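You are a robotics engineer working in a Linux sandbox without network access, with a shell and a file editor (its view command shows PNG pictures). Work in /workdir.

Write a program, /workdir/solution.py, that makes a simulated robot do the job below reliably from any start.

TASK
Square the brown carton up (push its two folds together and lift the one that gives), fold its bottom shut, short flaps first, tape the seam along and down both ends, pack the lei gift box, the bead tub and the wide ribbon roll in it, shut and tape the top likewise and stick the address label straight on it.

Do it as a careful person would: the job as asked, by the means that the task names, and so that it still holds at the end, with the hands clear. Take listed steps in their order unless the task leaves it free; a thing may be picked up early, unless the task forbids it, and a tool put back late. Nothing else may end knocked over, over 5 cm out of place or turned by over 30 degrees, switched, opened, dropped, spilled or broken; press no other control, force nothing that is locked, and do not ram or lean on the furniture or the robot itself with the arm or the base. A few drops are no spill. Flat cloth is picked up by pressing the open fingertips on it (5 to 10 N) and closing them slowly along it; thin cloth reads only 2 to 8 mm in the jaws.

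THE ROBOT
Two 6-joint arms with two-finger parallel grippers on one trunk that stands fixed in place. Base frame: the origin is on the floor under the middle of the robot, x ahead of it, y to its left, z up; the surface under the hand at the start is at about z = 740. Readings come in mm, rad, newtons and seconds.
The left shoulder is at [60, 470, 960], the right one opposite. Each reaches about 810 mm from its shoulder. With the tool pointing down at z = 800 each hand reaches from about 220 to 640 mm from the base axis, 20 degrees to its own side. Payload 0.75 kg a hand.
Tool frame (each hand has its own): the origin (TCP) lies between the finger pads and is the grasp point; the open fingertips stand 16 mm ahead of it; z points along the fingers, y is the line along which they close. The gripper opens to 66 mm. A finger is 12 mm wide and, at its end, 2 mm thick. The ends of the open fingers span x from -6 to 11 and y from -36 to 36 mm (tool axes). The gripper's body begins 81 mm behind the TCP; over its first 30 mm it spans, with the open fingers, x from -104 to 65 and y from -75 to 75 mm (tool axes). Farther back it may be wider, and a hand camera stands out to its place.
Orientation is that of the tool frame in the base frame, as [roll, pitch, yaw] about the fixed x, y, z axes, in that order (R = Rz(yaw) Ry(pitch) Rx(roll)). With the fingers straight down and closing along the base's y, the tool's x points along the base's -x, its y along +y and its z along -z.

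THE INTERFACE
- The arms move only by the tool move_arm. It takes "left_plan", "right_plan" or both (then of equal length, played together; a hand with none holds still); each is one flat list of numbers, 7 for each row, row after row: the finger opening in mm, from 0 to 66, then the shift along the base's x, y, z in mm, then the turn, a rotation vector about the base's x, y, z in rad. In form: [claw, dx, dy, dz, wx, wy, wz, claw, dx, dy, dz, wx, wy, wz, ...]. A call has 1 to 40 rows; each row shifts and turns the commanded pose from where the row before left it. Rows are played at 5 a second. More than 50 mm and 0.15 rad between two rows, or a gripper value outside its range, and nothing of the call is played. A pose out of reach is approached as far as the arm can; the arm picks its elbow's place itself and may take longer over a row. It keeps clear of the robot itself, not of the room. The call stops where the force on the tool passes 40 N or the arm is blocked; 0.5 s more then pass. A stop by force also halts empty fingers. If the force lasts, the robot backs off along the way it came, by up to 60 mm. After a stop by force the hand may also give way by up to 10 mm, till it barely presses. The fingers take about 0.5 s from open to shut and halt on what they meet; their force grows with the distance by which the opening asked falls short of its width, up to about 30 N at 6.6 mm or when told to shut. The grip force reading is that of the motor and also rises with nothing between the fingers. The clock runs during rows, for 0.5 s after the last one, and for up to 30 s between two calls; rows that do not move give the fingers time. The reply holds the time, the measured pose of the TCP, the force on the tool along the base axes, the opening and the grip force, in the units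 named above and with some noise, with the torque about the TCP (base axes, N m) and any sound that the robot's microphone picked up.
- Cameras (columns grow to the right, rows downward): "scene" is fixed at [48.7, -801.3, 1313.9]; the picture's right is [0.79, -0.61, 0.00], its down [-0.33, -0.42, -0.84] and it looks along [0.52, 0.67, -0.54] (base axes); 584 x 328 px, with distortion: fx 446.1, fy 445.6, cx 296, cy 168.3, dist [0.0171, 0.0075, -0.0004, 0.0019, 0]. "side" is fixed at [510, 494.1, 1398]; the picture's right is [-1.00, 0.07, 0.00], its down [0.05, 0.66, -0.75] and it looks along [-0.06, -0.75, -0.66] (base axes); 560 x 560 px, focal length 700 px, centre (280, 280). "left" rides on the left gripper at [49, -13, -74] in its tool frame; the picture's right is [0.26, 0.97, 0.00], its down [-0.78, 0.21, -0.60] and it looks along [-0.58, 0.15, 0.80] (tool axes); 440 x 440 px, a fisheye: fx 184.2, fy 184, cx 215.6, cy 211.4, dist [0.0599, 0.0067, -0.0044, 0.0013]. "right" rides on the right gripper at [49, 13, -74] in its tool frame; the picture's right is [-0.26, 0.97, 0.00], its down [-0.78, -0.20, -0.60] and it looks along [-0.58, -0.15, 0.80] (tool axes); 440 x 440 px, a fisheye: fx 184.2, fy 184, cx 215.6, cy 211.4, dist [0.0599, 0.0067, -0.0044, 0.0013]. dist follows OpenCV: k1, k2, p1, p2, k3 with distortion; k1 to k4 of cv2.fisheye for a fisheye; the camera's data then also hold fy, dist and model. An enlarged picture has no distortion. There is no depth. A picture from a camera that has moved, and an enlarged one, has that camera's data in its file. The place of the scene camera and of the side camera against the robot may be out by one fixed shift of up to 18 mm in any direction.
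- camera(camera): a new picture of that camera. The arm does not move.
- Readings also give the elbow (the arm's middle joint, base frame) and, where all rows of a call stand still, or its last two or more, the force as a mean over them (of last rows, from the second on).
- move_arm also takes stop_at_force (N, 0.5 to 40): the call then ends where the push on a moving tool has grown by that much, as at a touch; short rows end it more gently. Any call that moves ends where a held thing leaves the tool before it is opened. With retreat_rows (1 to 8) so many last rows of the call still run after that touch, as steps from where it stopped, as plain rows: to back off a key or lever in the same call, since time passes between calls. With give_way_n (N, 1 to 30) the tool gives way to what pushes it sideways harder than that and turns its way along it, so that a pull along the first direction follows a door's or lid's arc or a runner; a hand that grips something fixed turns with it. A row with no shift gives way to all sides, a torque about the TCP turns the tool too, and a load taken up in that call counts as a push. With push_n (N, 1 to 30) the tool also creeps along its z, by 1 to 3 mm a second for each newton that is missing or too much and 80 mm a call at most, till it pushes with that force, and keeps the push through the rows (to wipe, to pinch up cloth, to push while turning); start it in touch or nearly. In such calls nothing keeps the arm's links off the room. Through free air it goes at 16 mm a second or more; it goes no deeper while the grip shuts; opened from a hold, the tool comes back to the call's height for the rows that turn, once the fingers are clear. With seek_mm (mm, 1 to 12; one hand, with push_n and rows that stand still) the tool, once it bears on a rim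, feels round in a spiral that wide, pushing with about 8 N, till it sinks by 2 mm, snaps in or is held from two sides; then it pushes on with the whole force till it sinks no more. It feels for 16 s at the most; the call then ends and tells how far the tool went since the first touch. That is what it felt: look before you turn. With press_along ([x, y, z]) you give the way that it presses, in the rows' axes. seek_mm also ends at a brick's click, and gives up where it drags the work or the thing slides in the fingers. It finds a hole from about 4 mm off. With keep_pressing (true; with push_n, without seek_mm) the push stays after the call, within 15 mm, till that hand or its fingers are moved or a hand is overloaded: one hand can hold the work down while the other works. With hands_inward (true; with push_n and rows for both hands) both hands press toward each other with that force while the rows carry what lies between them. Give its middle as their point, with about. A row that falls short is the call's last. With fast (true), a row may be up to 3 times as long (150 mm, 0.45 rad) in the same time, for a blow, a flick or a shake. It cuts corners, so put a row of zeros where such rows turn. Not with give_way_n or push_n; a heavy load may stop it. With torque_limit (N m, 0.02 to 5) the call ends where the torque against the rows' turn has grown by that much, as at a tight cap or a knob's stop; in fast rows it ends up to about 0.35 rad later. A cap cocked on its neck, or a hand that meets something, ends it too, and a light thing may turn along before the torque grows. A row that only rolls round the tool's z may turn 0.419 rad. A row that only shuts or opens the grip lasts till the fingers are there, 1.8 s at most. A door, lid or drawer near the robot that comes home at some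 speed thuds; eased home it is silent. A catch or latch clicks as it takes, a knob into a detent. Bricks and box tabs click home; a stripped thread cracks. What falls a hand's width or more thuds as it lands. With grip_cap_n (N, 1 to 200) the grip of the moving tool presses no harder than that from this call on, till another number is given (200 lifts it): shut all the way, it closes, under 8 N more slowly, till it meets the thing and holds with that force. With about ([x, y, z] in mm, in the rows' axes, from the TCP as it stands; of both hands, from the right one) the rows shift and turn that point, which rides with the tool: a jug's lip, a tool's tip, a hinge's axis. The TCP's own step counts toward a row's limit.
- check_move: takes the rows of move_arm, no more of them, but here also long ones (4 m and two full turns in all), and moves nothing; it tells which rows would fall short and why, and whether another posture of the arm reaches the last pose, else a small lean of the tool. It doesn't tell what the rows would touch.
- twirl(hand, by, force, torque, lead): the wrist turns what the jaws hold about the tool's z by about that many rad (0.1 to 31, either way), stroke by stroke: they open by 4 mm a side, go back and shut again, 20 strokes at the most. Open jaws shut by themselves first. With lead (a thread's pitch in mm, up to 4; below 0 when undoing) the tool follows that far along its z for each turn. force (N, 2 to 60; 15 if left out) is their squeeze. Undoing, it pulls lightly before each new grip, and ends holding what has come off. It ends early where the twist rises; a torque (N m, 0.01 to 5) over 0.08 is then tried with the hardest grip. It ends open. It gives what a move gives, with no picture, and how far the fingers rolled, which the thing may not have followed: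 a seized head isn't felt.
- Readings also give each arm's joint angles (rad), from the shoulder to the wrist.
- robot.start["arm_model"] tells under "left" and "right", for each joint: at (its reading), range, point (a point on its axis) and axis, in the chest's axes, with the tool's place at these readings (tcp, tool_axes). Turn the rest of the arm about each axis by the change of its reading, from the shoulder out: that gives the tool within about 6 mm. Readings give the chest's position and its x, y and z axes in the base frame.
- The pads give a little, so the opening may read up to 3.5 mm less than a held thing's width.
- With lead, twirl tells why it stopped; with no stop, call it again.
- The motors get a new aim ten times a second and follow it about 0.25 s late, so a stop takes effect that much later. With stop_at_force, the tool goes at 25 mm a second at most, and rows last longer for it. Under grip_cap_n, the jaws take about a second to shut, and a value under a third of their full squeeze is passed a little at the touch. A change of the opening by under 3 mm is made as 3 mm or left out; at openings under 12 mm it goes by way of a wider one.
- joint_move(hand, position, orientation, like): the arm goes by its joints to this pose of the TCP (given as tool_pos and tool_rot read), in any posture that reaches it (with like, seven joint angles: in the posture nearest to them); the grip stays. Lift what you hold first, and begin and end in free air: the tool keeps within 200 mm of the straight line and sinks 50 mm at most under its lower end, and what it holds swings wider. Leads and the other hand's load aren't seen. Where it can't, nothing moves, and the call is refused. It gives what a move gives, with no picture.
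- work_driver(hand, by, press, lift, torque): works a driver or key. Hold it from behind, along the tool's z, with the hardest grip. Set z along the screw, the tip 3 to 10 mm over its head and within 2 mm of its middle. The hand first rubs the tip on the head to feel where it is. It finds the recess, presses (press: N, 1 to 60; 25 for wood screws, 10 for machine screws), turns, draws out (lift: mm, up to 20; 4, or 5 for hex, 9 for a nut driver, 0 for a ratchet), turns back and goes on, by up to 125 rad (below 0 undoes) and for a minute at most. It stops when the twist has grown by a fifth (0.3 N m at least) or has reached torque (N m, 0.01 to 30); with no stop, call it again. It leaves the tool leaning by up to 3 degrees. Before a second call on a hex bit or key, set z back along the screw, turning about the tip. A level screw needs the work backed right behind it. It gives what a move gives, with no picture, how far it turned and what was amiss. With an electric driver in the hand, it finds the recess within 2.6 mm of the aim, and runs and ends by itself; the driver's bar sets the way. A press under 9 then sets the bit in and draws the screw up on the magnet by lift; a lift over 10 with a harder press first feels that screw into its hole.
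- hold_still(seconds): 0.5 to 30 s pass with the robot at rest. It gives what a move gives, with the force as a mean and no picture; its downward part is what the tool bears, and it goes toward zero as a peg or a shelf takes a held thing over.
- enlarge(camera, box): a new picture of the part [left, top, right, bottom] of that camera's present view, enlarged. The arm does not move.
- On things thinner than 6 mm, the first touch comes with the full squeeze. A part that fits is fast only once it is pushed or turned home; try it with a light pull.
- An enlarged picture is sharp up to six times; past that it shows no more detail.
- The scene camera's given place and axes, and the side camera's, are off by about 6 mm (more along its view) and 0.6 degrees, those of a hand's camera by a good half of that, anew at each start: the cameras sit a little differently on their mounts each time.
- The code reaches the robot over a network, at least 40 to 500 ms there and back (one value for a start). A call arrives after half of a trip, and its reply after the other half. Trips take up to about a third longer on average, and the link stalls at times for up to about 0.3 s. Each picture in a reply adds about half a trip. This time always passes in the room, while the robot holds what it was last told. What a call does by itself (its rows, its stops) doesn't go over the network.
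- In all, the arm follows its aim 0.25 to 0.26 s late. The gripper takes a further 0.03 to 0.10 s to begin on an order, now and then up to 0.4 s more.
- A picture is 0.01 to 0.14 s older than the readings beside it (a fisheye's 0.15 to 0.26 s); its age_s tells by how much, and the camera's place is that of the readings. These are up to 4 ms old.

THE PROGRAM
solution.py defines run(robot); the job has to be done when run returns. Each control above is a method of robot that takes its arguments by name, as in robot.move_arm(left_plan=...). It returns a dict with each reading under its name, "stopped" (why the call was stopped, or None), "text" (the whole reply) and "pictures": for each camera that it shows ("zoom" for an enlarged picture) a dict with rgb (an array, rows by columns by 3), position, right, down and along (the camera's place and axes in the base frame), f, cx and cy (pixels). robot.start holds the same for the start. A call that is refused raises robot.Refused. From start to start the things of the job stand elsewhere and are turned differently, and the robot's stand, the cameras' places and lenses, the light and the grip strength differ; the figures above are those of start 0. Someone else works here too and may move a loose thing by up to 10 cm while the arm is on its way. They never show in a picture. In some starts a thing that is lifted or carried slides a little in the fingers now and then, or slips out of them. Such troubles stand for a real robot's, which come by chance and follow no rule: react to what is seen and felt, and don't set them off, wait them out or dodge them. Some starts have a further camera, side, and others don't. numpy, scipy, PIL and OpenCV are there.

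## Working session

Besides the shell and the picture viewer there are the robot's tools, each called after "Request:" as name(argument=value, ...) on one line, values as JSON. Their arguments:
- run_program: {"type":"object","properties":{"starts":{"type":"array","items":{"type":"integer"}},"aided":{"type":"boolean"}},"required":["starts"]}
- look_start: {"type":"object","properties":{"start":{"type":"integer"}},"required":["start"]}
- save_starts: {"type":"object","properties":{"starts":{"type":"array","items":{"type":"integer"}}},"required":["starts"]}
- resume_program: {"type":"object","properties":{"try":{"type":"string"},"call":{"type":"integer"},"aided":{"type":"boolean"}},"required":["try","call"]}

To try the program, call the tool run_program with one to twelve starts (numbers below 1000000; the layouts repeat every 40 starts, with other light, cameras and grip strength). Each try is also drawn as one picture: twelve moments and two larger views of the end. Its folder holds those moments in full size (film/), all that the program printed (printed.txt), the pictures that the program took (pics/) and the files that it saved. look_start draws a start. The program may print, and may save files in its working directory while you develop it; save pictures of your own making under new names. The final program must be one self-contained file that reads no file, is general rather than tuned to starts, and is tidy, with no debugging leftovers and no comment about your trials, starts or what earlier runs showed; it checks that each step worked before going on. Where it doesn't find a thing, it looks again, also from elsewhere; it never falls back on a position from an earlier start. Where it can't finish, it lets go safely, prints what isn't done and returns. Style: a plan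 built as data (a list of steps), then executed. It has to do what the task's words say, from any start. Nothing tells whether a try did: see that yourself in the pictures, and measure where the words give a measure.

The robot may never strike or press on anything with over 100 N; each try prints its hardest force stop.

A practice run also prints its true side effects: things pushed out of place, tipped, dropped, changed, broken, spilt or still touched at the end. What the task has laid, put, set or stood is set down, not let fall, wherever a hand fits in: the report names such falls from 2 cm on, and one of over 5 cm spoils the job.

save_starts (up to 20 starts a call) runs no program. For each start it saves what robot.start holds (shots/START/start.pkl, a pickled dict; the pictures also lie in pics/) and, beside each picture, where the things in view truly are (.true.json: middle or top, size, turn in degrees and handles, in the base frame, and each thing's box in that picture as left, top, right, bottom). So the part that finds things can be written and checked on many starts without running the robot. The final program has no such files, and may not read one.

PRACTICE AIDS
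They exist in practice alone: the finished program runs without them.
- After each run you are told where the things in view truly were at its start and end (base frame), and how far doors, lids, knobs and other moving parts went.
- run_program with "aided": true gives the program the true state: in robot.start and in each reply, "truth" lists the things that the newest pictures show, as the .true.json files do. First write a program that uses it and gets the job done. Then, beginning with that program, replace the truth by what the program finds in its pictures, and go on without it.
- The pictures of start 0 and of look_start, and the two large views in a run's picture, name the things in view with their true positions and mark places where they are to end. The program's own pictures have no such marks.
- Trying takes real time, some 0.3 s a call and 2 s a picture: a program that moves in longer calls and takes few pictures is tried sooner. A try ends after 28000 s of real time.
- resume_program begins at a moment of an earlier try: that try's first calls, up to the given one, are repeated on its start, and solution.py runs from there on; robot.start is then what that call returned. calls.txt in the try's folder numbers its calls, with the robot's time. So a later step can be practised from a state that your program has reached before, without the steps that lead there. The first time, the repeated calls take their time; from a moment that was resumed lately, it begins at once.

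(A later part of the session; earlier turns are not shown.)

```bash
cd /workdir && sed -n 520,991p src/f_job.py
```

```text
    def short_flaps_plan(self, carton):
        """How the hands push the short flaps in together, their level pads keeping the limp tube square,
        and how each then straddles an end wall and pinches its flap so far down that it springs back to level."""
        def straddling(i, tilt, roll):
            R, aims = lean(bearing(carton.wall(i).R[:, 1]), tilt, roll), []
            for angle, grip, force in ((23, 66, 0), (55, 66, 0), (80, 66, 3), (105, 66, 5), (128, 56, 5), (OVERBENT, 25, 3)):
                at = carton.flap(i, angle)(0, -CARD / 2, 43)
                aims.append(Aim(placed(points(TIP[0], np.sign(roll) * grip / 2, TIP[2]), at, R), grip, -force * UP,
                                folded(carton, [i], angle + 6)))
            return aims

        stages = [(0, 52, 0, 18), (0, 52, 0, 0)] + [(a, 52, min(4, a / 8), 0) for a in np.linspace(14, 82, 6)]
        options, choose = grid(0, 0, 0, (92, 86, 80, 74), (80, 72, 64), (0, 180)), self.room.choose
        return [{hand: choose(hand, partial(on_flap, carton, i, stages, 56), options, abs(options[3] - 86) / 60, [])
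                 for hand, i in SHORT_FLAP.items()},
                {hand: choose(hand, partial(straddling, i), grid((24, 27, 30), (-90, 90)), 0, [])
                 for hand, i in SHORT_FLAP.items()}]

    def fold_short_flaps(self):
        arms = self.arms
        for step, (speed, rows, rest) in enumerate([(45, 15, 48), (35, 30, 92)]):
            paths = self.ready(self.short_flaps_plan)[step]
            if min(self.carton.upper[1::2]) > rest - 12:
                continue
            self.approach(**each(paths, lambda path: path[0]))
            arms.move(**each(paths, lambda path: path[1:5]), speed=speed)
            note("lag", *[length(arm.pose(TIP) - arm.aim.pose(TIP)) for arm in arms.arm.values()])
            if step == 0 and max(length(arm.pose(TIP) - arm.aim.pose(TIP)) for arm in arms.arm.values()) > 26:
                self.let_go(**each(paths, lambda path: path[0]))
                self.spread_flaps(min(self.carton.upper[2] / KEPT, -22))
                raise Trouble("the short flaps were caught on a long one")
            arms.move(**each(paths, lambda path: path[5:]), speed=speed, wait=rows)
            note("see")
            arms.move(**each(paths, lambda path: [moved(aim, 0) for aim in path[-2::-1]]), speed=60)
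            self.room.carton = folded(self.carton, (1, 3), rest)
        self.check_flaps((1, 3), 80)

    def bending_plan(self, hand, angle, carton, beside=()):
        """How a hand pinches its long flap, bends it to an angle, and lets it spring back."""
        def path(reach, *hold):
            first, *bent, last = (pinching(folded(carton, [i], each), i, *hold, reach)
                                  for each in (*np.linspace(carton.upper[i], angle, 8), KEPT * angle))
            return [backed(first, 65), first] + [replace(aim, grip=10) for aim in bent] + [last, backed(last, 70)]

        i = LONG_FLAP[hand]
        if hand == "right":
            options = grid(36, -10, range(0, 26, 5), (0, 180))
        else:
            options = grid((52, 58), (60, 70, 80), range(25, 86 if carton.upper[3] > 60 else 46, 5), (0, 180))
        return self.room.choose(hand, path, options, options[2] / 100, list(beside))

    def bend(self, **paths):
        arms = self.arms
        self.park(*(hand for hand in HANDS if hand not in paths))
        self.approach(**each(paths, lambda path: path[0]))
        arms.move(**each(paths, lambda path: path[1]), speed=70)
        for hand in paths:
            self.pinch(hand)
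        arms.move(**each(paths, lambda path: [replace(aim, grip=0, push=-5 * UP) for aim in path[1:-2]]),
                  speed=40, turn=25, wait=20)
        note("see")
        arms.move(**each(paths, lambda path: [moved(path[-2], 0, 0)] + path[-2:-1] * 4 + path[-1:]), speed=80)

    def spreading_plan(self, angle, carton):
        right = self.bending_plan("right", -24, carton)
        return dict(right=right, left=self.bending_plan("left", angle, carton, right))

    def spread_flaps(self, angle):
        """Bend the near long flap out a little and the far one by an angle, so that their twists on the carton cancel."""
        self.bend(**self.ready(partial(self.spreading_plan, angle)))
        self.room.carton = folded(folded(self.carton, [0], -12), [2], KEPT * angle)
        self.check_flaps([2], -90, KEPT * angle + 14)

    def fold_far_flap(self):
        """The far long flap is pinched, since a push would slide or tip the carton."""
        self.bend(left=self.ready(partial(self.bending_plan, "left", 72), self.near_flap_plan, self.taping_plan))
        self.room.carton = folded(self.carton, [2], KEPT * 72)
        self.check_flaps([2], 30)

    def near_flap_plan(self, carton):
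        """How the left hand shuts the far flap, rolled so that it leaves the right room to shut the near one."""
        room, first = self.room, min(carton.upper[0], 20)
        far = [(40, 50, 0, 18)] + [(a, 50, (a - 40) / 10, 0) for a in range(40, 91, 10)] + [(90, 50, 18, 0)]
        near = [(first, *stage) for stage in ((40, 0, 20), (5, 0, 1), (10, 0, 6), (64, 0, 6), (64, 1, 0))]
        near += [(a, 64 - a / 6, 3.5, 0) for a in np.linspace(first + 15, 90, 6)]
        lefts = grid(-45, range(0, 76, 15), (45, 60, 75), (30, GRIPPING), (30, 35, GRIPPING), range(0, 360, 20))
        rights = grid((-45, -30), 0, 0, range(20, 80, 10), range(0, 70, 10), 0)
        for _ in range(4):
            left = None
            with room.trying():
                left = room.choose("left", partial(on_flap, carton, 2, far, 0), lefts, (lefts[1] + lefts[4]) / 300, [])
                lefts = lefts[:, lefts[5] != room.chosen[5]]
                return left, room.choose("right", partial(on_flap, left[-1].carton, 0, near, 60), rights, rights[0] / 200, left[-1:])
            if not left:
                break
        raise Trouble("the hands have no room on the long flaps")

    def fold_near_flap(self):
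        """The right hand backs the carton while the left presses the far flap shut, and then folds the near one."""
        arms, (left, (over, backing, *right)) = self.arms, self.ready(self.near_flap_plan, self.taping_plan)
        self.approach(left=left[0], right=over)
        arms.move(right=backing, speed=45)
        arms.move(left=left[1:], right=[replace(backing, push=-aim.push * (1, 1, 0)) for aim in left[1:]], speed=45)
        note("lag", length(arms["left"].pose(TIP) - left[-1].pose(TIP)))
        if length(arms["left"].pose(TIP) - left[-1].pose(TIP)) > 24:
            raise Trouble("the far flap has not shut")
        arms.move(right=right, left=[replace(left[-1], push=left[-1].push - aim.push * (1, 1, 0)) for aim in right],
                  speed=45, wait=20)
        note("see")
        self.let_go(left=moved(left[-1], self.carton.pose.way(-20, 5, 80)),
                    right=moved(right[-1], self.carton.pose.way(0, -15, 75)))
        self.room.carton = folded(self.carton, (0, 2), 52)
        self.check_flaps([0], 30)

    # ------------------------------------------------------------ packing

    def holding(self, item, at, heading, tilt, offset, roll, carton=None):
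        """Aims over and round an item that stands at a place, with its length along a heading."""
        grasp = placed(vec(2, 0, 6), points(offset, 0, item.size[2] / 2 - 12), lean(0, tilt, roll))
        aim = Aim(Frame(at, rot_z(heading)) @ grasp, 66, carton=carton)
        return [moved(aim, 60 * UP), aim]

    def transfer_plan(self, hand, name, item, goal, tilts, offsets, carton=None):
        """The heading, tilt, offset and roll with which a hand can take an item and set it at a goal."""
        def path(heading, *hold):
            return (self.holding(item, item.pose.p, heading, *hold, carton)
                    + self.holding(item, goal.p, goal.yaw, *hold, carton))

        options = grid(item.pose.yaw + np.arange(0, 360, 15 if item.round else 180), tilts, offsets, (0, 180))
        self.room.choose(hand, path, options, abs(options[1]) / 200 + abs(options[2]) / 100, [], (name,), [1])
        return self.room.chosen

    def transfer(self, hand, name, goal, plan, height):
        """Take an item and let it down from a height to a goal."""
        room, arms, arm, (heading, *hold) = self.room, self.arms, self.arms[hand], plan

        def set_down(pose, height):
            place = self.holding(item, pose.p, pose.yaw, *hold)[1]
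            room.travel(**{hand: moved(place, height * UP, 0)})
            arms.settle(hand)
            arms.move(**{hand: moved(place, 12 * UP, 0)}, speed=80)
            arms.settle(hand)
            arms.move(**{hand: moved(place, 0, 0)}, speed=30)
            note("see")
            if arm.has_lost_it() or length(arm.pose.p - place.pose.p) > 12:
                raise Trouble(f"the {name} has not come to its place")
            arm.empty()
            self.put_back = None
            self.eyes.put(name, pose)
            arms.move(**{hand: [place] * 4 + [moved(place, height * UP)]})

        item = room.things[name][0]
        room.travel(**{hand: self.holding(item, item.pose.p, heading, *hold)[0]})
        item = replace(item, pose=self.eyes.confirm(name, hand))
        heading += 0 if item.round else wrap(item.pose.yaw - heading, 180)
        over, grasp = self.holding(item, item.pose.p, heading, *hold)
        arms.move(**{hand: moved(grasp, 30 * UP)}, speed=80)
        arms.settle(hand)
        arms.move(**{hand: grasp}, speed=50)
        if abs(arms.squeeze(hand, 8) - item.size[1]) > 6:
            arms.move(**{hand: [grasp] * 4 + [over]})
            raise Trouble(f"the {name} is not in the fingers")
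        in_hand, reach = grasp.pose.inverse() @ item.pose, (item.size[0] - item.size[1]) / 2
        arm.cargo, arm.holds = np.array([(*in_hand(x, 0, 0), 28) for x in (-reach, 0, reach)]), item.size[1]
        self.taken, self.put_back = name, partial(set_down, Frame(item.pose.p, rot_z(heading)), 60)
        del room.things[name]
        arms.move(**{hand: moved(over, 0, 0)}, speed=80)
        set_down(goal, height)

    def packing_plan(self, name, item, carton):
        return self.transfer_plan("right", name, item, carton.pose @ PACKED[name], range(-24, 17, 4),
                                  0 if item.round else (0, 10, 20), carton)

    def passing_plan(self, name, carton):
        """Where the right hand cannot take an item: the spot where the left sets it down for it, and how."""
        room, item = self.room, self.room.things[name][0]
        with room.trying():
            self.packing_plan(name, item, carton)
            return None
        x, y, yaw = grid(range(280, 461, 20), range(-120, 101, 20), -60 if item.round else range(-180, -29, 15))
        spots = Frame(points(x, y, TABLE_Z + item.size[2] / 2), rot_z(yaw))
        reach = (item.size[0] - item.size[1]) / 2
        balls = np.stack([np.c_[spots(along, 0, 0), np.full(len(x), 30)] for along in (-reach, 0, reach)])
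        free = np.minimum(distances(balls, room.blocks(carton, (name, "table"))), self.on_table(balls[..., :3]) - 30).min(0)
        far = np.max([length(spots.p - shoulder) for shoulder in SHOULDER.values()], 0)
        merit = np.minimum(free, 60) - far - abs(yaw + 90) / 3
        for i in [i for i in np.argsort(-merit) if free[i] > 14 and far[i] < 660][:30:2]:
            with room.trying():
                spot = Frame(spots.p[i], spots.R[i])
                self.packing_plan(name, replace(item, pose=spot), carton)
                return spot, self.transfer_plan("left", name, item, spot, range(0, 31, 10), 0, carton)
        raise Trouble(f"there is no free place to pass the {name} on")

    def pack(self, name):
        inside = lambda: np.all(abs(self.carton.pose.inverse()(self.eyes.poses[name].p))[:2] < (END, SIDE))
        if name not in self.room.things:
            with suppress(Trouble):
                self.eyes.seek(name, HANDS[int(self.eyes.poses[name].p[1] < 0)])
            if inside():
                return self.room.things.pop(name, None)
        self.set_upright(name)
        if passing := self.ready(partial(self.passing_plan, name)):
            self.park("right")
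            self.transfer("left", name, *passing, 60)
        plan = self.packing_plan(name, self.room.things[name][0], self.carton)
        self.park("left")
        self.transfer("right", name, self.carton.pose @ PACKED[name], plan, 172 - PACKED[name].p[2])
        del self.room.things[name]

    # ------------------------------------------------------------ taping

    def gun_plan(self, grips, *guns):
        """Aims over the gun's handle, and round it as the gun goes through some poses."""
        def path(along, *way):
            grasps = [Aim(gun @ Frame(GUN_GRIP + points(along, 0, 0), lean(*way)), 60) for gun in guns]
            return [moved(grasps[0], 65 * UP)] + grasps

        return self.room.choose("right", path, grips, abs(grips.T) @ (0.01, 0.2, 0.02, 0.002), None, ("gun",), [1])

    def grip_gun(self, grips, *later):
        """Shut the right hand on the gun's handle; gives the aims that have it there and in some later poses."""
        self.room.travel(right=self.gun_plan(grips, self.eyes.poses["gun"], *later)[0])
        grips = grips[:, grips[3] == self.room.chosen[3]]
        _, *grasps = self.gun_plan(grips, self.eyes.confirm("gun", "right"), *later)
        self.arms.move(right=moved(grasps[0], 40 * UP), speed=60)
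        self.arms.settle("right")
        self.arms.move(right=grasps[0], speed=60)
        if abs(self.arms.squeeze("right") - HANDLE_WIDTH) > 6:
            raise Trouble("the gun's handle is not in the fingers")
        note("width", self.arms["right"].width)
        return [moved(grasp, 0, 0) for grasp in grasps]

    def release_gun(self, gun):
        here = Aim(self.arms["right"].aim.pose, 60)
        self.eyes.put("gun", gun)
        self.arms.move(right=[here] * 4 + [moved(here, 70 * UP)])

    def room_for_gun(self, gun, blocks=None):
        blocks = blocks or self.room.blocks(without=("gun", "table"))
        return distances(np.c_[gun(GUN_BALLS[:, :3]), GUN_BALLS[:, 3]], blocks).min()

    def gun_way(self, start, goal):
        """As much of the gun's way over the table to a goal as the room and the wrist allow in one go."""
        for shift, turn in sorted(grid((0, 0.5, 1), (0, 0.3, 0.6, 1)).T, key=sum)[:0:-1]:
            way = [Frame(start.toward(goal, done * shift).p, start.toward(goal, done * turn).R) for done in np.linspace(0.2, 1, 5)]
            if min(map(self.room_for_gun, way)) > min(self.room_for_gun(start), self.room_for_gun(goal), 5) - 8:
                with self.room.trying():
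                    self.gun_plan(SLIDING_GRIPS, start, *way)
                    return way
        raise Trouble("the gun has no room")

    def shift_gun(self, goal, within=12):
        for _ in range(6):
            start = self.set_upright("gun")
            if length(start.p - goal.p) < within and abs(wrap(start.yaw - goal.yaw)) < 10:
                return
            self.park("left")
            way = self.gun_way(start, goal)
            self.arms.move(right=[moved(aim, 3 * UP) for aim in self.grip_gun(SLIDING_GRIPS, *way)], speed=60, turn=25)
            self.arms.settle("right", within=3)
            self.release_gun(way[-1])
            self.eyes.confirm("gun", "right")
        raise Trouble("the gun does not slide")

    def clear_gun(self):
        """Slide the gun to the right as far as there is room, so that a hand fits beside the carton."""
        x, home, z = self.gun_home.p
        places = [Frame((max(x, 420), y, z)) for y in range(-680, int(home) - 25, 20)]
        self.gun_place = next((place for place in places if self.room_for_gun(place) > 30), self.gun_home)
        self.shift_gun(self.gun_place)

    def restore_gun(self):
        """Slide the gun back to where it was found, or as near to that as the carton lets it."""
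        places = [self.gun_home.shifted((0, -aside, 0)) for aside in range(0, 36, 5)]
        self.shift_gun(next((place for place in places if self.room_for_gun(place, self.carton.blocks()) > 5), places[-1]))

    def take_gun(self):
        """Lift the gun with a light grip, so that it swivels nose down till its handle rests on the hand."""
        grasp, = self.grip_gun(TAPING_GRIPS)
        self.arms.squeeze("right", 12)
        self.taken, self.put_back = "gun", partial(self.lay_gun_down, self.eyes.poses["gun"], grasp)
        del self.room.things["gun"]
        self.hold_gun(GUN_HELD)
        self.arms.move(right=moved(grasp, 190 * UP), speed=70, wait=2)
        self.arms.squeeze("right")
        self.gun_hanging = self.eyes.gun_in_hand(GUN_HELD)
        self.hold_gun(self.gun_hanging)

    def hold_gun(self, in_hand):
        right, self.gun_in_hand = self.arms["right"], in_hand
        right.contact, right.load, right.load_at = in_hand(ROLLER), GUN_WEIGHT, in_hand(GUN_ROLL)
        right.cargo, right.holds = np.column_stack([in_hand(GUN_BALLS[:, :3]), GUN_BALLS[:, 3]]), HANDLE_WIDTH

    def lay_gun_down(self, gun, grasp):
        """Let the gun down nose first, so that it swivels back to level in the fingers."""
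        self.room.travel(right=moved(grasp, 190 * UP))
        self.arms.move(right=moved(grasp, 30 * UP), speed=70)
        self.arms["right"].empty()
        self.put_back = None
        self.arms.move(right=grasp, speed=30)
        self.release_gun(gun)

    def stroke(self, carton, legs):
        """The aims that have the roller over the seam, with the handle slanting the way that it goes,
        though less than asked where the arm would be stretched or come near the robot's stand.
        The hand keeps its attitude if the gun swivels, since that only brings the roller to lie flat."""
        box, upright = carton.pose, np.array([[0, 1, 0], [0, 0, -1], [-1, 0, 0]]) @ self.gun_hanging.R.T
        aims, less, self.slant_lost = [], np.arange(0, 25, 2), 0
        for x, z, slant, push in legs:
            at, R = (x, 0, z) + self.felt + self.lead, rot_y(np.sign(slant) * less - slant) @ upright
            poses, i = box @ placed(self.gun_in_hand(ROLLER), at, R), 0
            if abs(slant) > 45:
                q, spare = posture("right", poses)
                ease = np.minimum(spare - 28, 200 * (JOINT_RANGE[1, 1] + self.arms["right"].offset[1] - q[:, 1]) - 12)
                i = np.minimum(ease, distances(arm_balls("right", q, HANDLE_WIDTH), PLATFORM[:1]).min(1)).clip(max=0).argmax()
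            self.slant_lost = max(self.slant_lost, less[i] * (1 if slant > 0 else 2.5))
            aims.append(Aim(Frame(poses.p[i], poses.R[i]), 0, box.way(push[0], 0, push[1])))
        return aims

    def taping_plan(self, carton):
        """Make sure that the gun can run over a carton, and give the left hand's holds."""
        self.gun_hanging, self.felt, self.lead = GUN_HELD, np.zeros(3), np.zeros(3)
        self.hold_gun(GUN_HELD)
        try:
            aims = self.stroke(carton, [TAPE_ON] + [legs[-1] for legs in TAPE_START + TAPE_TOP + TAPE_END] + [TAPE_OFF])
            self.room.allow(12 - self.slant_lost * 1.2, "gun")
            self.room.choose("right", lambda _: aims, grid(0), 0, [], ("carton", "gun"), [1])
            return [self.press_top(carton, *part) for part in TAPE_RUN]
        finally:
            self.arms["right"].empty()

    def roll(self, strokes, hold):
        """Follow strokes of the roller. What it misses along a push tells where the carton is; what it misses
        where it is free to go is made up for by aiming beyond. A stroke that has left the seam is made again."""
        def lifted(x, z, slant, push):
            return (*(x, z) - 6 * unit(push), slant, FREE)

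        right, box = self.arms["right"], self.carton.pose.inverse()
        for stroke in strokes:
            x, z, _, push = end = stroke[-1]
            pressed = np.abs((push[0], 0, push[1])) > 4
            again = [lifted(*end), lifted(*self.rolled[:3], push), self.rolled, end] if pressed.any() else [end]
            for legs in [stroke] + [again] * 3:
                aims = self.stroke(self.carton, legs)
                self.arms.move(right=aims, left=[countering(hold, aim) for aim in aims], speed=55, turn=28, wait=1)
                self.hold_gun(self.eyes.gun_in_hand(self.gun_in_hand))
                miss = (x, 0, z) + self.felt - box(right.pose(right.contact))
                note("roll", vec(x, z), miss, self.lead, self.felt)
                if length(right.contact - self.gun_hanging(ROLLER)) > (50 if x > -END else 85):
                    raise Trouble("the gun has slid in the fingers")
                if length(miss * pressed) > 16 or length(right.aim.pose.p - right.pose.p) > 40:
                    raise Trouble("the roller is not on the carton")
                lag = box.way(right.aim.pose(right.contact) - right.pose(right.contact))
                self.lead = np.clip(self.lead + 0.7 * (lag - self.lead) * ~pressed, -14, 14)
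                self.felt = self.felt - miss * pressed * (1, 0, 0.5)
                if abs(miss[1]) < 7 and (pressed.any() or length(miss) < 7):
                    break
            self.rolled = end

    def press_top(self, carton, grip, places, strokes):
        """Left-hand aims over and on the carton's top, as near its middle as the gun's strokes allow."""
        box, beside = carton.pose, self.stroke(carton, sum(strokes, []))

        def path(x, y, heading, tilt, roll):
            aim = Aim(touching(box(x, y, TOP), lean(box.yaw + heading, tilt, roll), -UP), grip, -18 * UP,
                      replace(carton, upper=SHUT))
            return [moved(aim, 65 * UP if grip else 38 * UP)] + [countering(aim, stroke) for stroke in beside]

        options = grid(range(-85, -24, 10), places, range(-20, 21, 10) if grip else range(-75, 1, 15),
                       range(20, GRIPPING + 1, 10), range(0, 360, 180 if grip else 20))
        x, y, heading = options[:3]
        cost = abs(heading) * grip / 6600 + (y - x) / 100
        return self.room.choose("left", path, options, cost, [beside[0]] + beside)[:2]

    def tape(self):
        """Run tape up one end, along the seam and down the other, while the left hand holds the carton."""
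        self.shift_gun(self.gun_place, 30)
        if self.carton.upper == SHUT and self.eyes.sees_tape():
            return
        holds = self.ready(self.taping_plan)
        self.take_gun()
        self.room.travel(right=self.stroke(self.carton, [TAPE_ON])[0])
        for (grip, _, strokes), (over, on) in zip(TAPE_RUN, holds):
            self.approach(left=over)
            self.arms.move(left=[replace(on, push=on.push * grip / 200), on], speed=50)
            self.room.carton = on.carton
            self.roll(strokes, on)
            note("see")
            self.let_go(left=over)
        self.park("left")
        self.arms.move(right=self.stroke(self.carton, [TAPE_OFF]), speed=55, turn=28)
        self.put_back()
        if not self.eyes.sees_tape():
            raise Trouble("the tape has a gap")

    # ------------------------------------------------------------ labelling

    def label_plan(self, carton):
        """How the left hand takes the label by the end that stands out, and how it swings it down about its other end."""
        def pinch(frame, grip, way):
            return Aim(frame @ placed(TIP, vec(LABEL[0] / 2 - LABEL_FREE, 0, 0), lean(*way)), grip, carton=carton)

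        def taking(*way):
            aims = [pinch(self.eyes.poses["label"] @ Frame((x, 0, z)), grip, way)
                    for x, z, grip in ((-45, 40, 66), (-40, 8, 26), (0, 0, 26))]
            return aims + [moved(aims[-1], (-110, 0, z), 0) for z in (50, 100)]

        def laying(tilt):
            droop = np.radians(84 - 0.7 * tilt)
            stages = [(LABEL_FREE * (1 - np.cos(part * droop)), LABEL_FREE * np.sin(part * droop) + gap, 0)
                      for part, gap in ((1, 40), (1, 10), (0.85, 0), (0.45, 0), (0, 7))]
            stages += [(0, 7, 10), (-12, 8, 10), (-40, 14, 10), (-70, 60, 10)]
            return [pinch(carton.pose @ LABELLED @ Frame(points(x, 0, z)), grip, (turn, tilt, roll)) for x, z, grip in stages]

        ways, tilts = grid(range(-35, 36, 5), range(55, 71, 3), (90, -90)), grid(range(43, 68, 3))
        take = self.room.choose("left", taking, ways, (abs(ways[0]) + abs(ways[1] - 64)) / 12, [], ("label",))
        turn, _, roll = self.room.chosen
        return take, self.room.choose("left", laying, tilts, abs(tilts[0] - 64) / 12, [])

    def take_label(self):
        arms, left = self.arms, self.arms["left"]
        if left.holds:
            return
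        self.room.travel(right=PARKED["right"], left=self.ready(self.label_plan)[0][0])
        self.eyes.confirm("label", "left")
        (over, before, pinch, *away), self.label_way = self.label_plan(self.carton)
        self.room.travel(left=over)
        for aim, speed in ((before, 80), (pinch, 40)):
            arms.move(left=aim, speed=speed)
            arms.settle("left")
        light = self.eyes.feeder_light()
        arms.squeeze("left")
        arms.move(left=away, speed=40)
        note("light", 100 * light, 100 * self.eyes.feeder_light())
        if self.eyes.feeder_light() > 0.85 * light:
            raise Trouble("the label is still on its backing")
        hanging = left.aim.pose(TIP) + self.eyes.poses["label"].way((35, 65), 0, (-15, -50))
        left.cargo, left.holds = np.c_[left.aim.pose.inverse()(hanging), (35, 35)], 0.1

    def lay_label(self):
        """Lay the label on free end first; the right hand holds it down while the left lets go."""
        arms, way = self.arms, self.label_way
        if not arms["left"].holds:
            return
        self.room.travel(right=PARKED["right"], left=way[0])
        arms.move(left=way[1])
        arms.settle("left")
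        arms.move(left=way[2:5], speed=30, wait=1)
        note("see")
        over, *pressing, off = self.dabbing_plan(0)
        self.room.travel(right=over)
        arms.move(right=pressing[:-1], speed=50)
        arms["left"].empty()
        arms.move(left=way[5:6] * 5 + way[6:], speed=30)
        arms.move(right=[pressing[-1], off], speed=50)

    def dabbing_plan(self, *places):
        def path(tilt, roll):
            aims = [Aim(self.carton.pose @ LABELLED @ touching(vec(x, 0, 0), lean(180, tilt, roll), -UP), 44, -6 * UP)
                    for x in places]
            dabs = [[moved(aim, 15 * UP), moved(aim, 0), aim, aim, aim, moved(aim, 15 * UP)] for aim in aims]
            return [moved(aims[0], 40 * UP), *sum(dabs, []), moved(aims[-1], 40 * UP)]

        return self.room.choose("right", path, grid((10, 20, 30), (0, 180)))

    def press_label(self):
        over, *dabs = self.dabbing_plan(45, 20, -22, -46)
        self.room.travel(right=over)
        self.arms.move(right=dabs, speed=50)
        self.park("left")
        if not self.eyes.sees_label(self.carton.pose @ LABELLED):
            raise Trouble("the label does not lie straight")
```

```bash
cd /workdir && cat src/b_arm.py src/g_plan.py
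```

```text
from a_geom import *
import re
from dataclasses import dataclass, field, replace

# ---------------------------------------------------------------- the arms

HANDS = ("left", "right")
OTHER = dict(zip(HANDS, HANDS[::-1]))
SHOULDER = {"left": vec(60, 470, 960), "right": vec(60, -470, 960)}
UPPER_ARM, FOREARM, HAND, CRANK = 305.85, 300.0, 199.7, 0.196
JOINT_RANGE = np.array([[-3.054, 3.054], [-1.815, 1.2217], [0.035, 3.107],
                        [-3.054, 3.054], [-1.8326, 2.199], [-3.054, 3.054]])
JOINT_SIGNS = {"left": vec(-1, 1, 1, -1, 1, -1), "right": np.ones(6)}
STIFFNESS = vec(65, 265, 227, 78, 90, 10.4) * 1e3   # N mm per rad
SAG = vec(0, 1.87, 2, 12, 10, 0) * 1e-6            # rad per N mm of the arm's own weight
FRICTION = vec(1, 3, 5.6, 4.6, 5, 4) * 1e-3         # rad that a moving joint trails by
LOAD_FRICTION = vec(0, 1.45, 0, 0, 0, 0) * 1e-6     # more of it, per N mm of weight


HOOK = [lambda *a: None]   # note(
def note(*a): return HOOK[0](*a)


class Trouble(Exception):
    """A step did not come out as it should."""


def chain(hand, q):
    """The tool's pose, and each joint's place and axis."""
    d = np.moveaxis(np.degrees(q), -1, 0)
    waist = rot_z(d[0])
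    elbow = SHOULDER[hand] + (waist @ rot_y(d[1] + np.degrees(CRANK)))[..., 2] * UPPER_ARM
    forearm = waist @ rot_y(d[1] + d[2]) @ rot_z(d[3])
    wrist = elbow + forearm[..., 2] * FOREARM
    R = forearm @ rot_y(d[4]) @ rot_z(d[5])
    places = np.broadcast_arrays(SHOULDER[hand], SHOULDER[hand], elbow, wrist, wrist, wrist)
    axes = np.broadcast_arrays(UP, waist[..., 1], waist[..., 1], forearm[..., 2], forearm[..., 1], R[..., 2])
    return Frame(wrist + R[..., 2] * HAND, R), np.array(places), np.array(axes)


def posture(hand, pose, flip=1):
    """The joint angles that give a tool pose, with the wrist bent one way or the other, and the reach left."""
    w = pose(0, 0, -HAND) - SHOULDER[hand]
    spare = UPPER_ARM + FOREARM - length(w)
    d = np.clip(length(w), 10, UPPER_ARM + FOREARM - 0.01)
    rise = np.arccos((UPPER_ARM ** 2 + d * d - FOREARM ** 2) / (2 * UPPER_ARM * d))
    bend = np.arccos((d * d - UPPER_ARM ** 2 - FOREARM ** 2) / (2 * UPPER_ARM * FOREARM))
    q = [np.radians(bearing(w)), np.arctan2(length(w[..., :2]), w[..., 2]) - rise - CRANK, bend + CRANK]
    M = rot_y(-np.degrees(q[1] + q[2])) @ rot_z(-np.degrees(q[0])) @ pose.R
    q += [np.arctan2(flip * M[..., 1, 2], flip * M[..., 0, 2]), flip * np.arccos(np.clip(M[..., 2, 2], -1, 1)),
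          np.arctan2(flip * M[..., 2, 1], -flip * M[..., 2, 0])]
    return np.stack(q, -1), spare


def torques(places, axes, point, force, joints=6):
    """Joint torques (N mm) of a force at a point that the first so many joints carry."""
    torque = np.einsum("i...j,i...j->...i", axes, np.cross(point - places, force))
    torque[..., joints:] = 0
    return torque


def own_weight(tool, places, axes):
    shoulder, _, elbow, wrist = places[:4]
    return (torques(places, axes, 0.3 * shoulder + 0.7 * elbow, -7.85 * UP, 2)
            + torques(places, axes, 0.4 * elbow + 0.6 * wrist, -7.26 * UP, 3)
            + torques(places, axes, tool(-10, 0, -120), -9.32 * UP))


@dataclass
class Aim:
    """Where a tool is to be, how far open, and with what force it is to push there."""
    pose: Frame = None
    grip: float = None
    push: np.ndarray = field(default_factory=lambda: np.zeros(3))
    carton: object = None   # the carton as it will be by then, where the move changes it
    flip: int = 1           # the way that the wrist is bent
    q: np.ndarray = None    # the joint angles, where the arm is to go there by its joints


class Arm:
    """Turns aims into rows, making up for the soft joints' sag and friction."""

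    camera_error = Frame()                  # how its camera sits, against how it is said to
    contact = vec(0, 0, 12)                 # where in the tool frame its pushes act
    load, load_at = 0.0, vec(0, 0, 0)       # the weight that it carries, and where
    cargo, holds = np.zeros((0, 4)), 0.0    # that thing as balls in the tool frame, and its width

    def __init__(self, hand, reading):
        self.hand = hand
        self.offset = np.zeros(6)   # true joint angles less their readings
        self.read(reading)
        self.restart(self.width, sagging=0.6)

    def empty(self):
        self.contact, self.load, self.cargo, self.holds = Arm.contact, Arm.load, Arm.cargo, Arm.holds

    def has_lost_it(self):
        return self.width < self.holds - 8

    def read(self, reading):
        get = lambda name: reading[f"{self.hand}_{name}"]
        self.reading = Frame(get("tool_pos"), Rotation.from_euler("xyz", get("tool_rot")).as_matrix())
        self.force = np.array(reading.get(f"{self.hand}_mean force") or get("force"), float)
        self.width = get("width")
        self.joints = np.delete(get("joint angles"), 2) * JOINT_SIGNS[self.hand]

    @property
    def pose(self):
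        """Where the tool truly is."""
        true, read = (chain(self.hand, q)[0] for q in (self.joints + self.offset, self.joints))
        return true @ read.inverse() @ self.reading

    def restart(self, grip, sagging=0.0):
        """Take the measured pose as the commanded one, as the robot does after a stop."""
        self.q = self.loaded = self.joints + self.offset
        self.aim = Aim(self.pose, min(grip, 66), flip=np.sign(self.q[4]))
        sag = sagging * SAG * own_weight(*chain(self.hand, self.q))
        self.command = chain(self.hand, self.joints - sag)[0] if sagging else self.reading
        self.slack = np.zeros(6)
        self.trim = np.zeros(6)

    def rebase(self):
        """Go on from where the tool is, with the command as it is."""
        command = self.command
        self.restart(self.aim.grip)
        self.command = command

    def pushing(self, q, push):
        """The joint angles that are commanded to push with a force in a posture."""
        tool, places, axes = chain(self.hand, q)
        return q + torques(places, axes, tool(self.contact), push) / STIFFNESS

    def order(self, aim):
        """The opening and the pose to command for an aim."""
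        self.q, spare = posture(self.hand, aim.pose, aim.flip) if aim.q is None else (aim.q, 0)
        self.aim = replace(aim, flip=np.sign(self.q[4]), q=None)
        if spare < 0:
            raise Trouble(f"a place is out of the {self.hand} arm's reach")
        tool, places, axes = chain(self.hand, self.q)
        weight = own_weight(tool, places, axes)
        load = torques(places, axes, tool(self.load_at), self.load * UP)
        loaded = self.pushing(self.q, aim.push) + self.trim + load / STIFFNESS
        self.slack = np.clip(self.slack + (loaded - self.loaded) / 0.004, -1, 1)
        self.loaded = loaded
        friction = FRICTION + LOAD_FRICTION * np.abs(weight)
        self.motors = loaded - self.offset - SAG * weight + 0.9 * friction * self.slack
        return 0 if self.holds else aim.grip, chain(self.hand, self.motors)[0]

    def rows(self, orders):
        rows, self.sent = [], [self.command]
        for grip, pose in orders:
            shift, turn = pose.p - self.command.p, rotvec(pose.R @ self.command.R.T)
            shift *= min(1, 49.5 / (length(shift) + 1e-9))
            turn *= min(1, 0.149 / (length(turn) + 1e-9))
            self.command = Frame(self.command.p + shift, rot(turn) @ self.command.R)
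            self.sent.append(self.command)
            rows += [float(v) for v in (grip, *shift, *turn)]
        return rows

    def cut_short(self, row, missing):
        """Account for a call that ended so many mm before the end of a row."""
        before, after = self.sent[row - 1:row + 1]
        self.command = after.toward(before, min(missing / (length(after.p - before.p) + 1e-6), 1))


class Arms:
    """Both arms, moved together through lists of aims."""

    def __init__(self, robot):
        self.robot = robot
        self.arm = {hand: Arm(hand, robot.start) for hand in HANDS}

    def __getitem__(self, hand):
        return self.arm[hand]

    def read(self, reply):
        for arm in self.arm.values():
            arm.read(reply)
        return reply

    def move(self, speed=150, turn=35, wait=0, **paths):
        """Play left= and right= aims leg by leg, at so many mm and degrees a second."""
        paths = {h: list(p) if isinstance(p, list) else [p] for h, p in paths.items() if p}
        rows = {hand: [] for hand in paths}
        for leg in range(max(map(len, paths.values()))):
            legs, count = {}, 1
            for hand, path in paths.items():
                old = self[hand].aim
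                new = path[leg] if leg < len(path) else old
                new = Aim(new) if isinstance(new, Frame) else new
                new = replace(new, pose=new.pose or old.pose, grip=old.grip if new.grip is None else new.grip)
                angle = np.degrees(length(rotvec(new.pose.R @ old.pose.R.T)))
                seconds = max(length(new.pose.p - old.pose.p) / speed, angle / turn, length(new.push - old.push) / 20)
                legs[hand], count = (old, self[hand].q, new), max(count, int(np.ceil(5 * seconds - 0.05)))
            for hand, (old, q, new) in legs.items():
                for part in np.arange(1, count + 1) / count:
                    rows[hand].append(self[hand].order(Aim(
                        old.pose.toward(new.pose, part), new.grip, old.push + part * (new.push - old.push),
                        flip=old.flip, q=None if new.q is None else q + part * (new.q - q))))
        for hand in rows:
            rows[hand] += rows[hand][-1:] * wait
        self.play(rows)

    def play(self, orders, **options):
        """Send orders as rows. They go on where a row has fallen only a little short."""
        while any(orders.values()):
            plans = {f"{hand}_plan": self[hand].rows(some[:40]) for hand, some in orders.items()}
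            reply = self.read(self.robot.move_arm(**options, **plans))
            done, short = 40, {key.split()[0]: reply[key] for key in reply if "out of reach" in key}
            if reply["stopped"]:
                done = self.after_stop(reply["stopped"], orders)
            elif short:
                done = int(re.search(r"\d+", str(short))[0])
                missing = {hand: sum(map(float, re.findall(r"short by ([\d.]+)", str(short.get(hand)))[:1])) for hand in orders}
                note("short", str(short)[:150])
                for hand in orders:
                    self[hand].cut_short(done, missing[hand])
                if not 0 < max(missing.values()) < 30:
                    raise Trouble(f"a move ended early: {short}")
            orders = {hand: some[done:] for hand, some in orders.items()}

    def after_stop(self, why, orders):
        """The row to go on from, where a hand has only brushed past something or still has what it held."""
        for hand, arm in self.arm.items():
            arm.command = arm.reading
            if hand not in orders:
                self.robot.move_arm(**{f"{hand}_plan": arm.rows([arm.order(arm.aim)] * 2)})
        left = re.search(r"row (\d+) \((\w+) hand\): the held thing left", why)
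        if left and not self[left[2]].has_lost_it():
            return min(int(left[1]), max(map(len, orders.values())) - 1)
        for hand, some in orders.items():
            self[hand].restart(some[0][0])
        raise Trouble("a move ended early: " + why)

    def swing(self, hand, aims):
        """Go a short way by the joints, as rows hardly can where the wrist is straight."""
        arm, before = self[hand], dict(vars(self[hand]))
        arm.command = arm.order(aims[-1])[1]
        try:
            reply = self.robot.joint_move(hand=hand, position=arm.command.p.tolist(),
                                          orientation=Rotation.from_matrix(arm.command.R).as_euler("xyz").tolist(),
                                          like=np.insert(arm.motors * JOINT_SIGNS[hand], 2, 0).tolist())
        except self.robot.Refused:
            note("refused", hand)
            vars(arm).update(before)
            return self.move(**{hand: aims}, speed=120, turn=20)
        if self.read(reply)["stopped"]:
            arm.restart(arm.aim.grip)
            raise Trouble("a move ended early: " + reply["stopped"])

    def check_place(self, hand):
        """A tool that stands well off its aim in free air is sent there once more."""
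        arm = self[hand]
        if np.abs(arm.joints + arm.offset - arm.q).max() > 0.3:
            arm.rebase()
            raise Trouble(f"the {hand} arm has not come to its place")
        if length(arm.pose.p - arm.aim.pose.p) > 28:
            note("astray", hand, arm.pose.p - arm.aim.pose.p)
            self.swing(hand, [arm.aim])

    def withdraw(self, hand):
        """Ease a hand's push, open it unless it carries something, and draw it back and up within the arm's reach."""
        arm = self[hand]
        arm.rebase()
        here = Aim(arm.pose, 0 if arm.width < 1.2 else min(arm.width + 25, 66))
        away = here.pose.shifted(30 * UP - here.pose.way(0, 0, 55))
        inward = unit(SHOULDER[hand] - away(0, 0, -HAND)) * max(40 - posture(hand, away)[1], 0)
        self.move(**{hand: [here, here, away.shifted(inward)]}, speed=60)
        self.swing(hand, [arm.aim])

    def rest(self, seconds):
        self.read(self.robot.hold_still(seconds=seconds))

    def squeeze(self, hand, force=200):
        """Shut the fingers with no more than this force."""
        arm = self[hand]
        self.play({hand: [arm.order(replace(arm.aim, grip=0))] * 6}, grip_cap_n=force)
        return arm.width

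    def settle(self, *hands, within=1.5, tries=2):
        """Trim the commands until the free-standing tools read as aimed."""
        for _ in range(tries):
            off = [h for h in hands if np.linalg.norm(self[h].pose.p - self[h].aim.pose.p) > within]
            if not off:
                return
            for hand in off:
                arm = self[hand]
                arm.trim += 0.8 * np.clip(arm.q - posture(hand, arm.pose, arm.aim.flip)[0], -0.03, 0.03)
            self.move(**{hand: self[hand].aim for hand in off})
from f_job import *

# ---------------------------------------------------------------- the plan

TRIES = 8
PLAN = [
    ("find the things", Job.survey),
    ("make room beside the carton", Job.clear_gun),
    ("square the carton up", Job.square),
    ("stand it bottom up", Job.stand_on_end),
    ("fold the bottom's short flaps", Job.fold_short_flaps),
    ("fold the bottom's far long flap", Job.fold_far_flap),
    ("fold the bottom's near long flap", Job.fold_near_flap),
    ("tape the bottom", Job.tape),
    ("turn the carton over", Job.turn_over),
    ("bend the long flaps out of the way", Job.spread_flaps, -88),
    ("pack the lei gift box", Job.pack, "gift box"),
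    ("pack the ribbon roll", Job.pack, "ribbon roll"),
    ("pack the bead tub", Job.pack, "bead tub"),
    ("fold the top's short flaps", Job.fold_short_flaps),
    ("fold the top's far long flap", Job.fold_far_flap),
    ("fold the top's near long flap", Job.fold_near_flap),
    ("tape the top", Job.tape),
    ("take the label off its backing", Job.take_label),
    ("lay it on the carton", Job.lay_label),
    ("press it on", Job.press_label),
    ("put the tape gun back", Job.restore_gun),
    ("take the hands away", Job.park, *HANDS),
]


def attempt(job, name, action, *arguments):
    """Try a step till its checks pass; after a failure the hands let go and it begins with a new look."""
    failures = (Trouble, job.arms.robot.Refused)
    for failed in range(TRIES):
        try:
            if failed:
                job.recover()
            action(job, *arguments)
            return True
        except failures as trouble:
            note("trouble", trouble)
            print(f"{name}: {trouble}")
    for finish in (job.recover, partial(job.park, *HANDS)):
        with suppress(*failures):
            finish()
    return False


def run(robot):
    job = Job(robot)
    for number, step in enumerate(PLAN):
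        if not attempt(job, *step):
            print("Not done: " + "; ".join(name for name, *_ in PLAN[number:]))
            return
```

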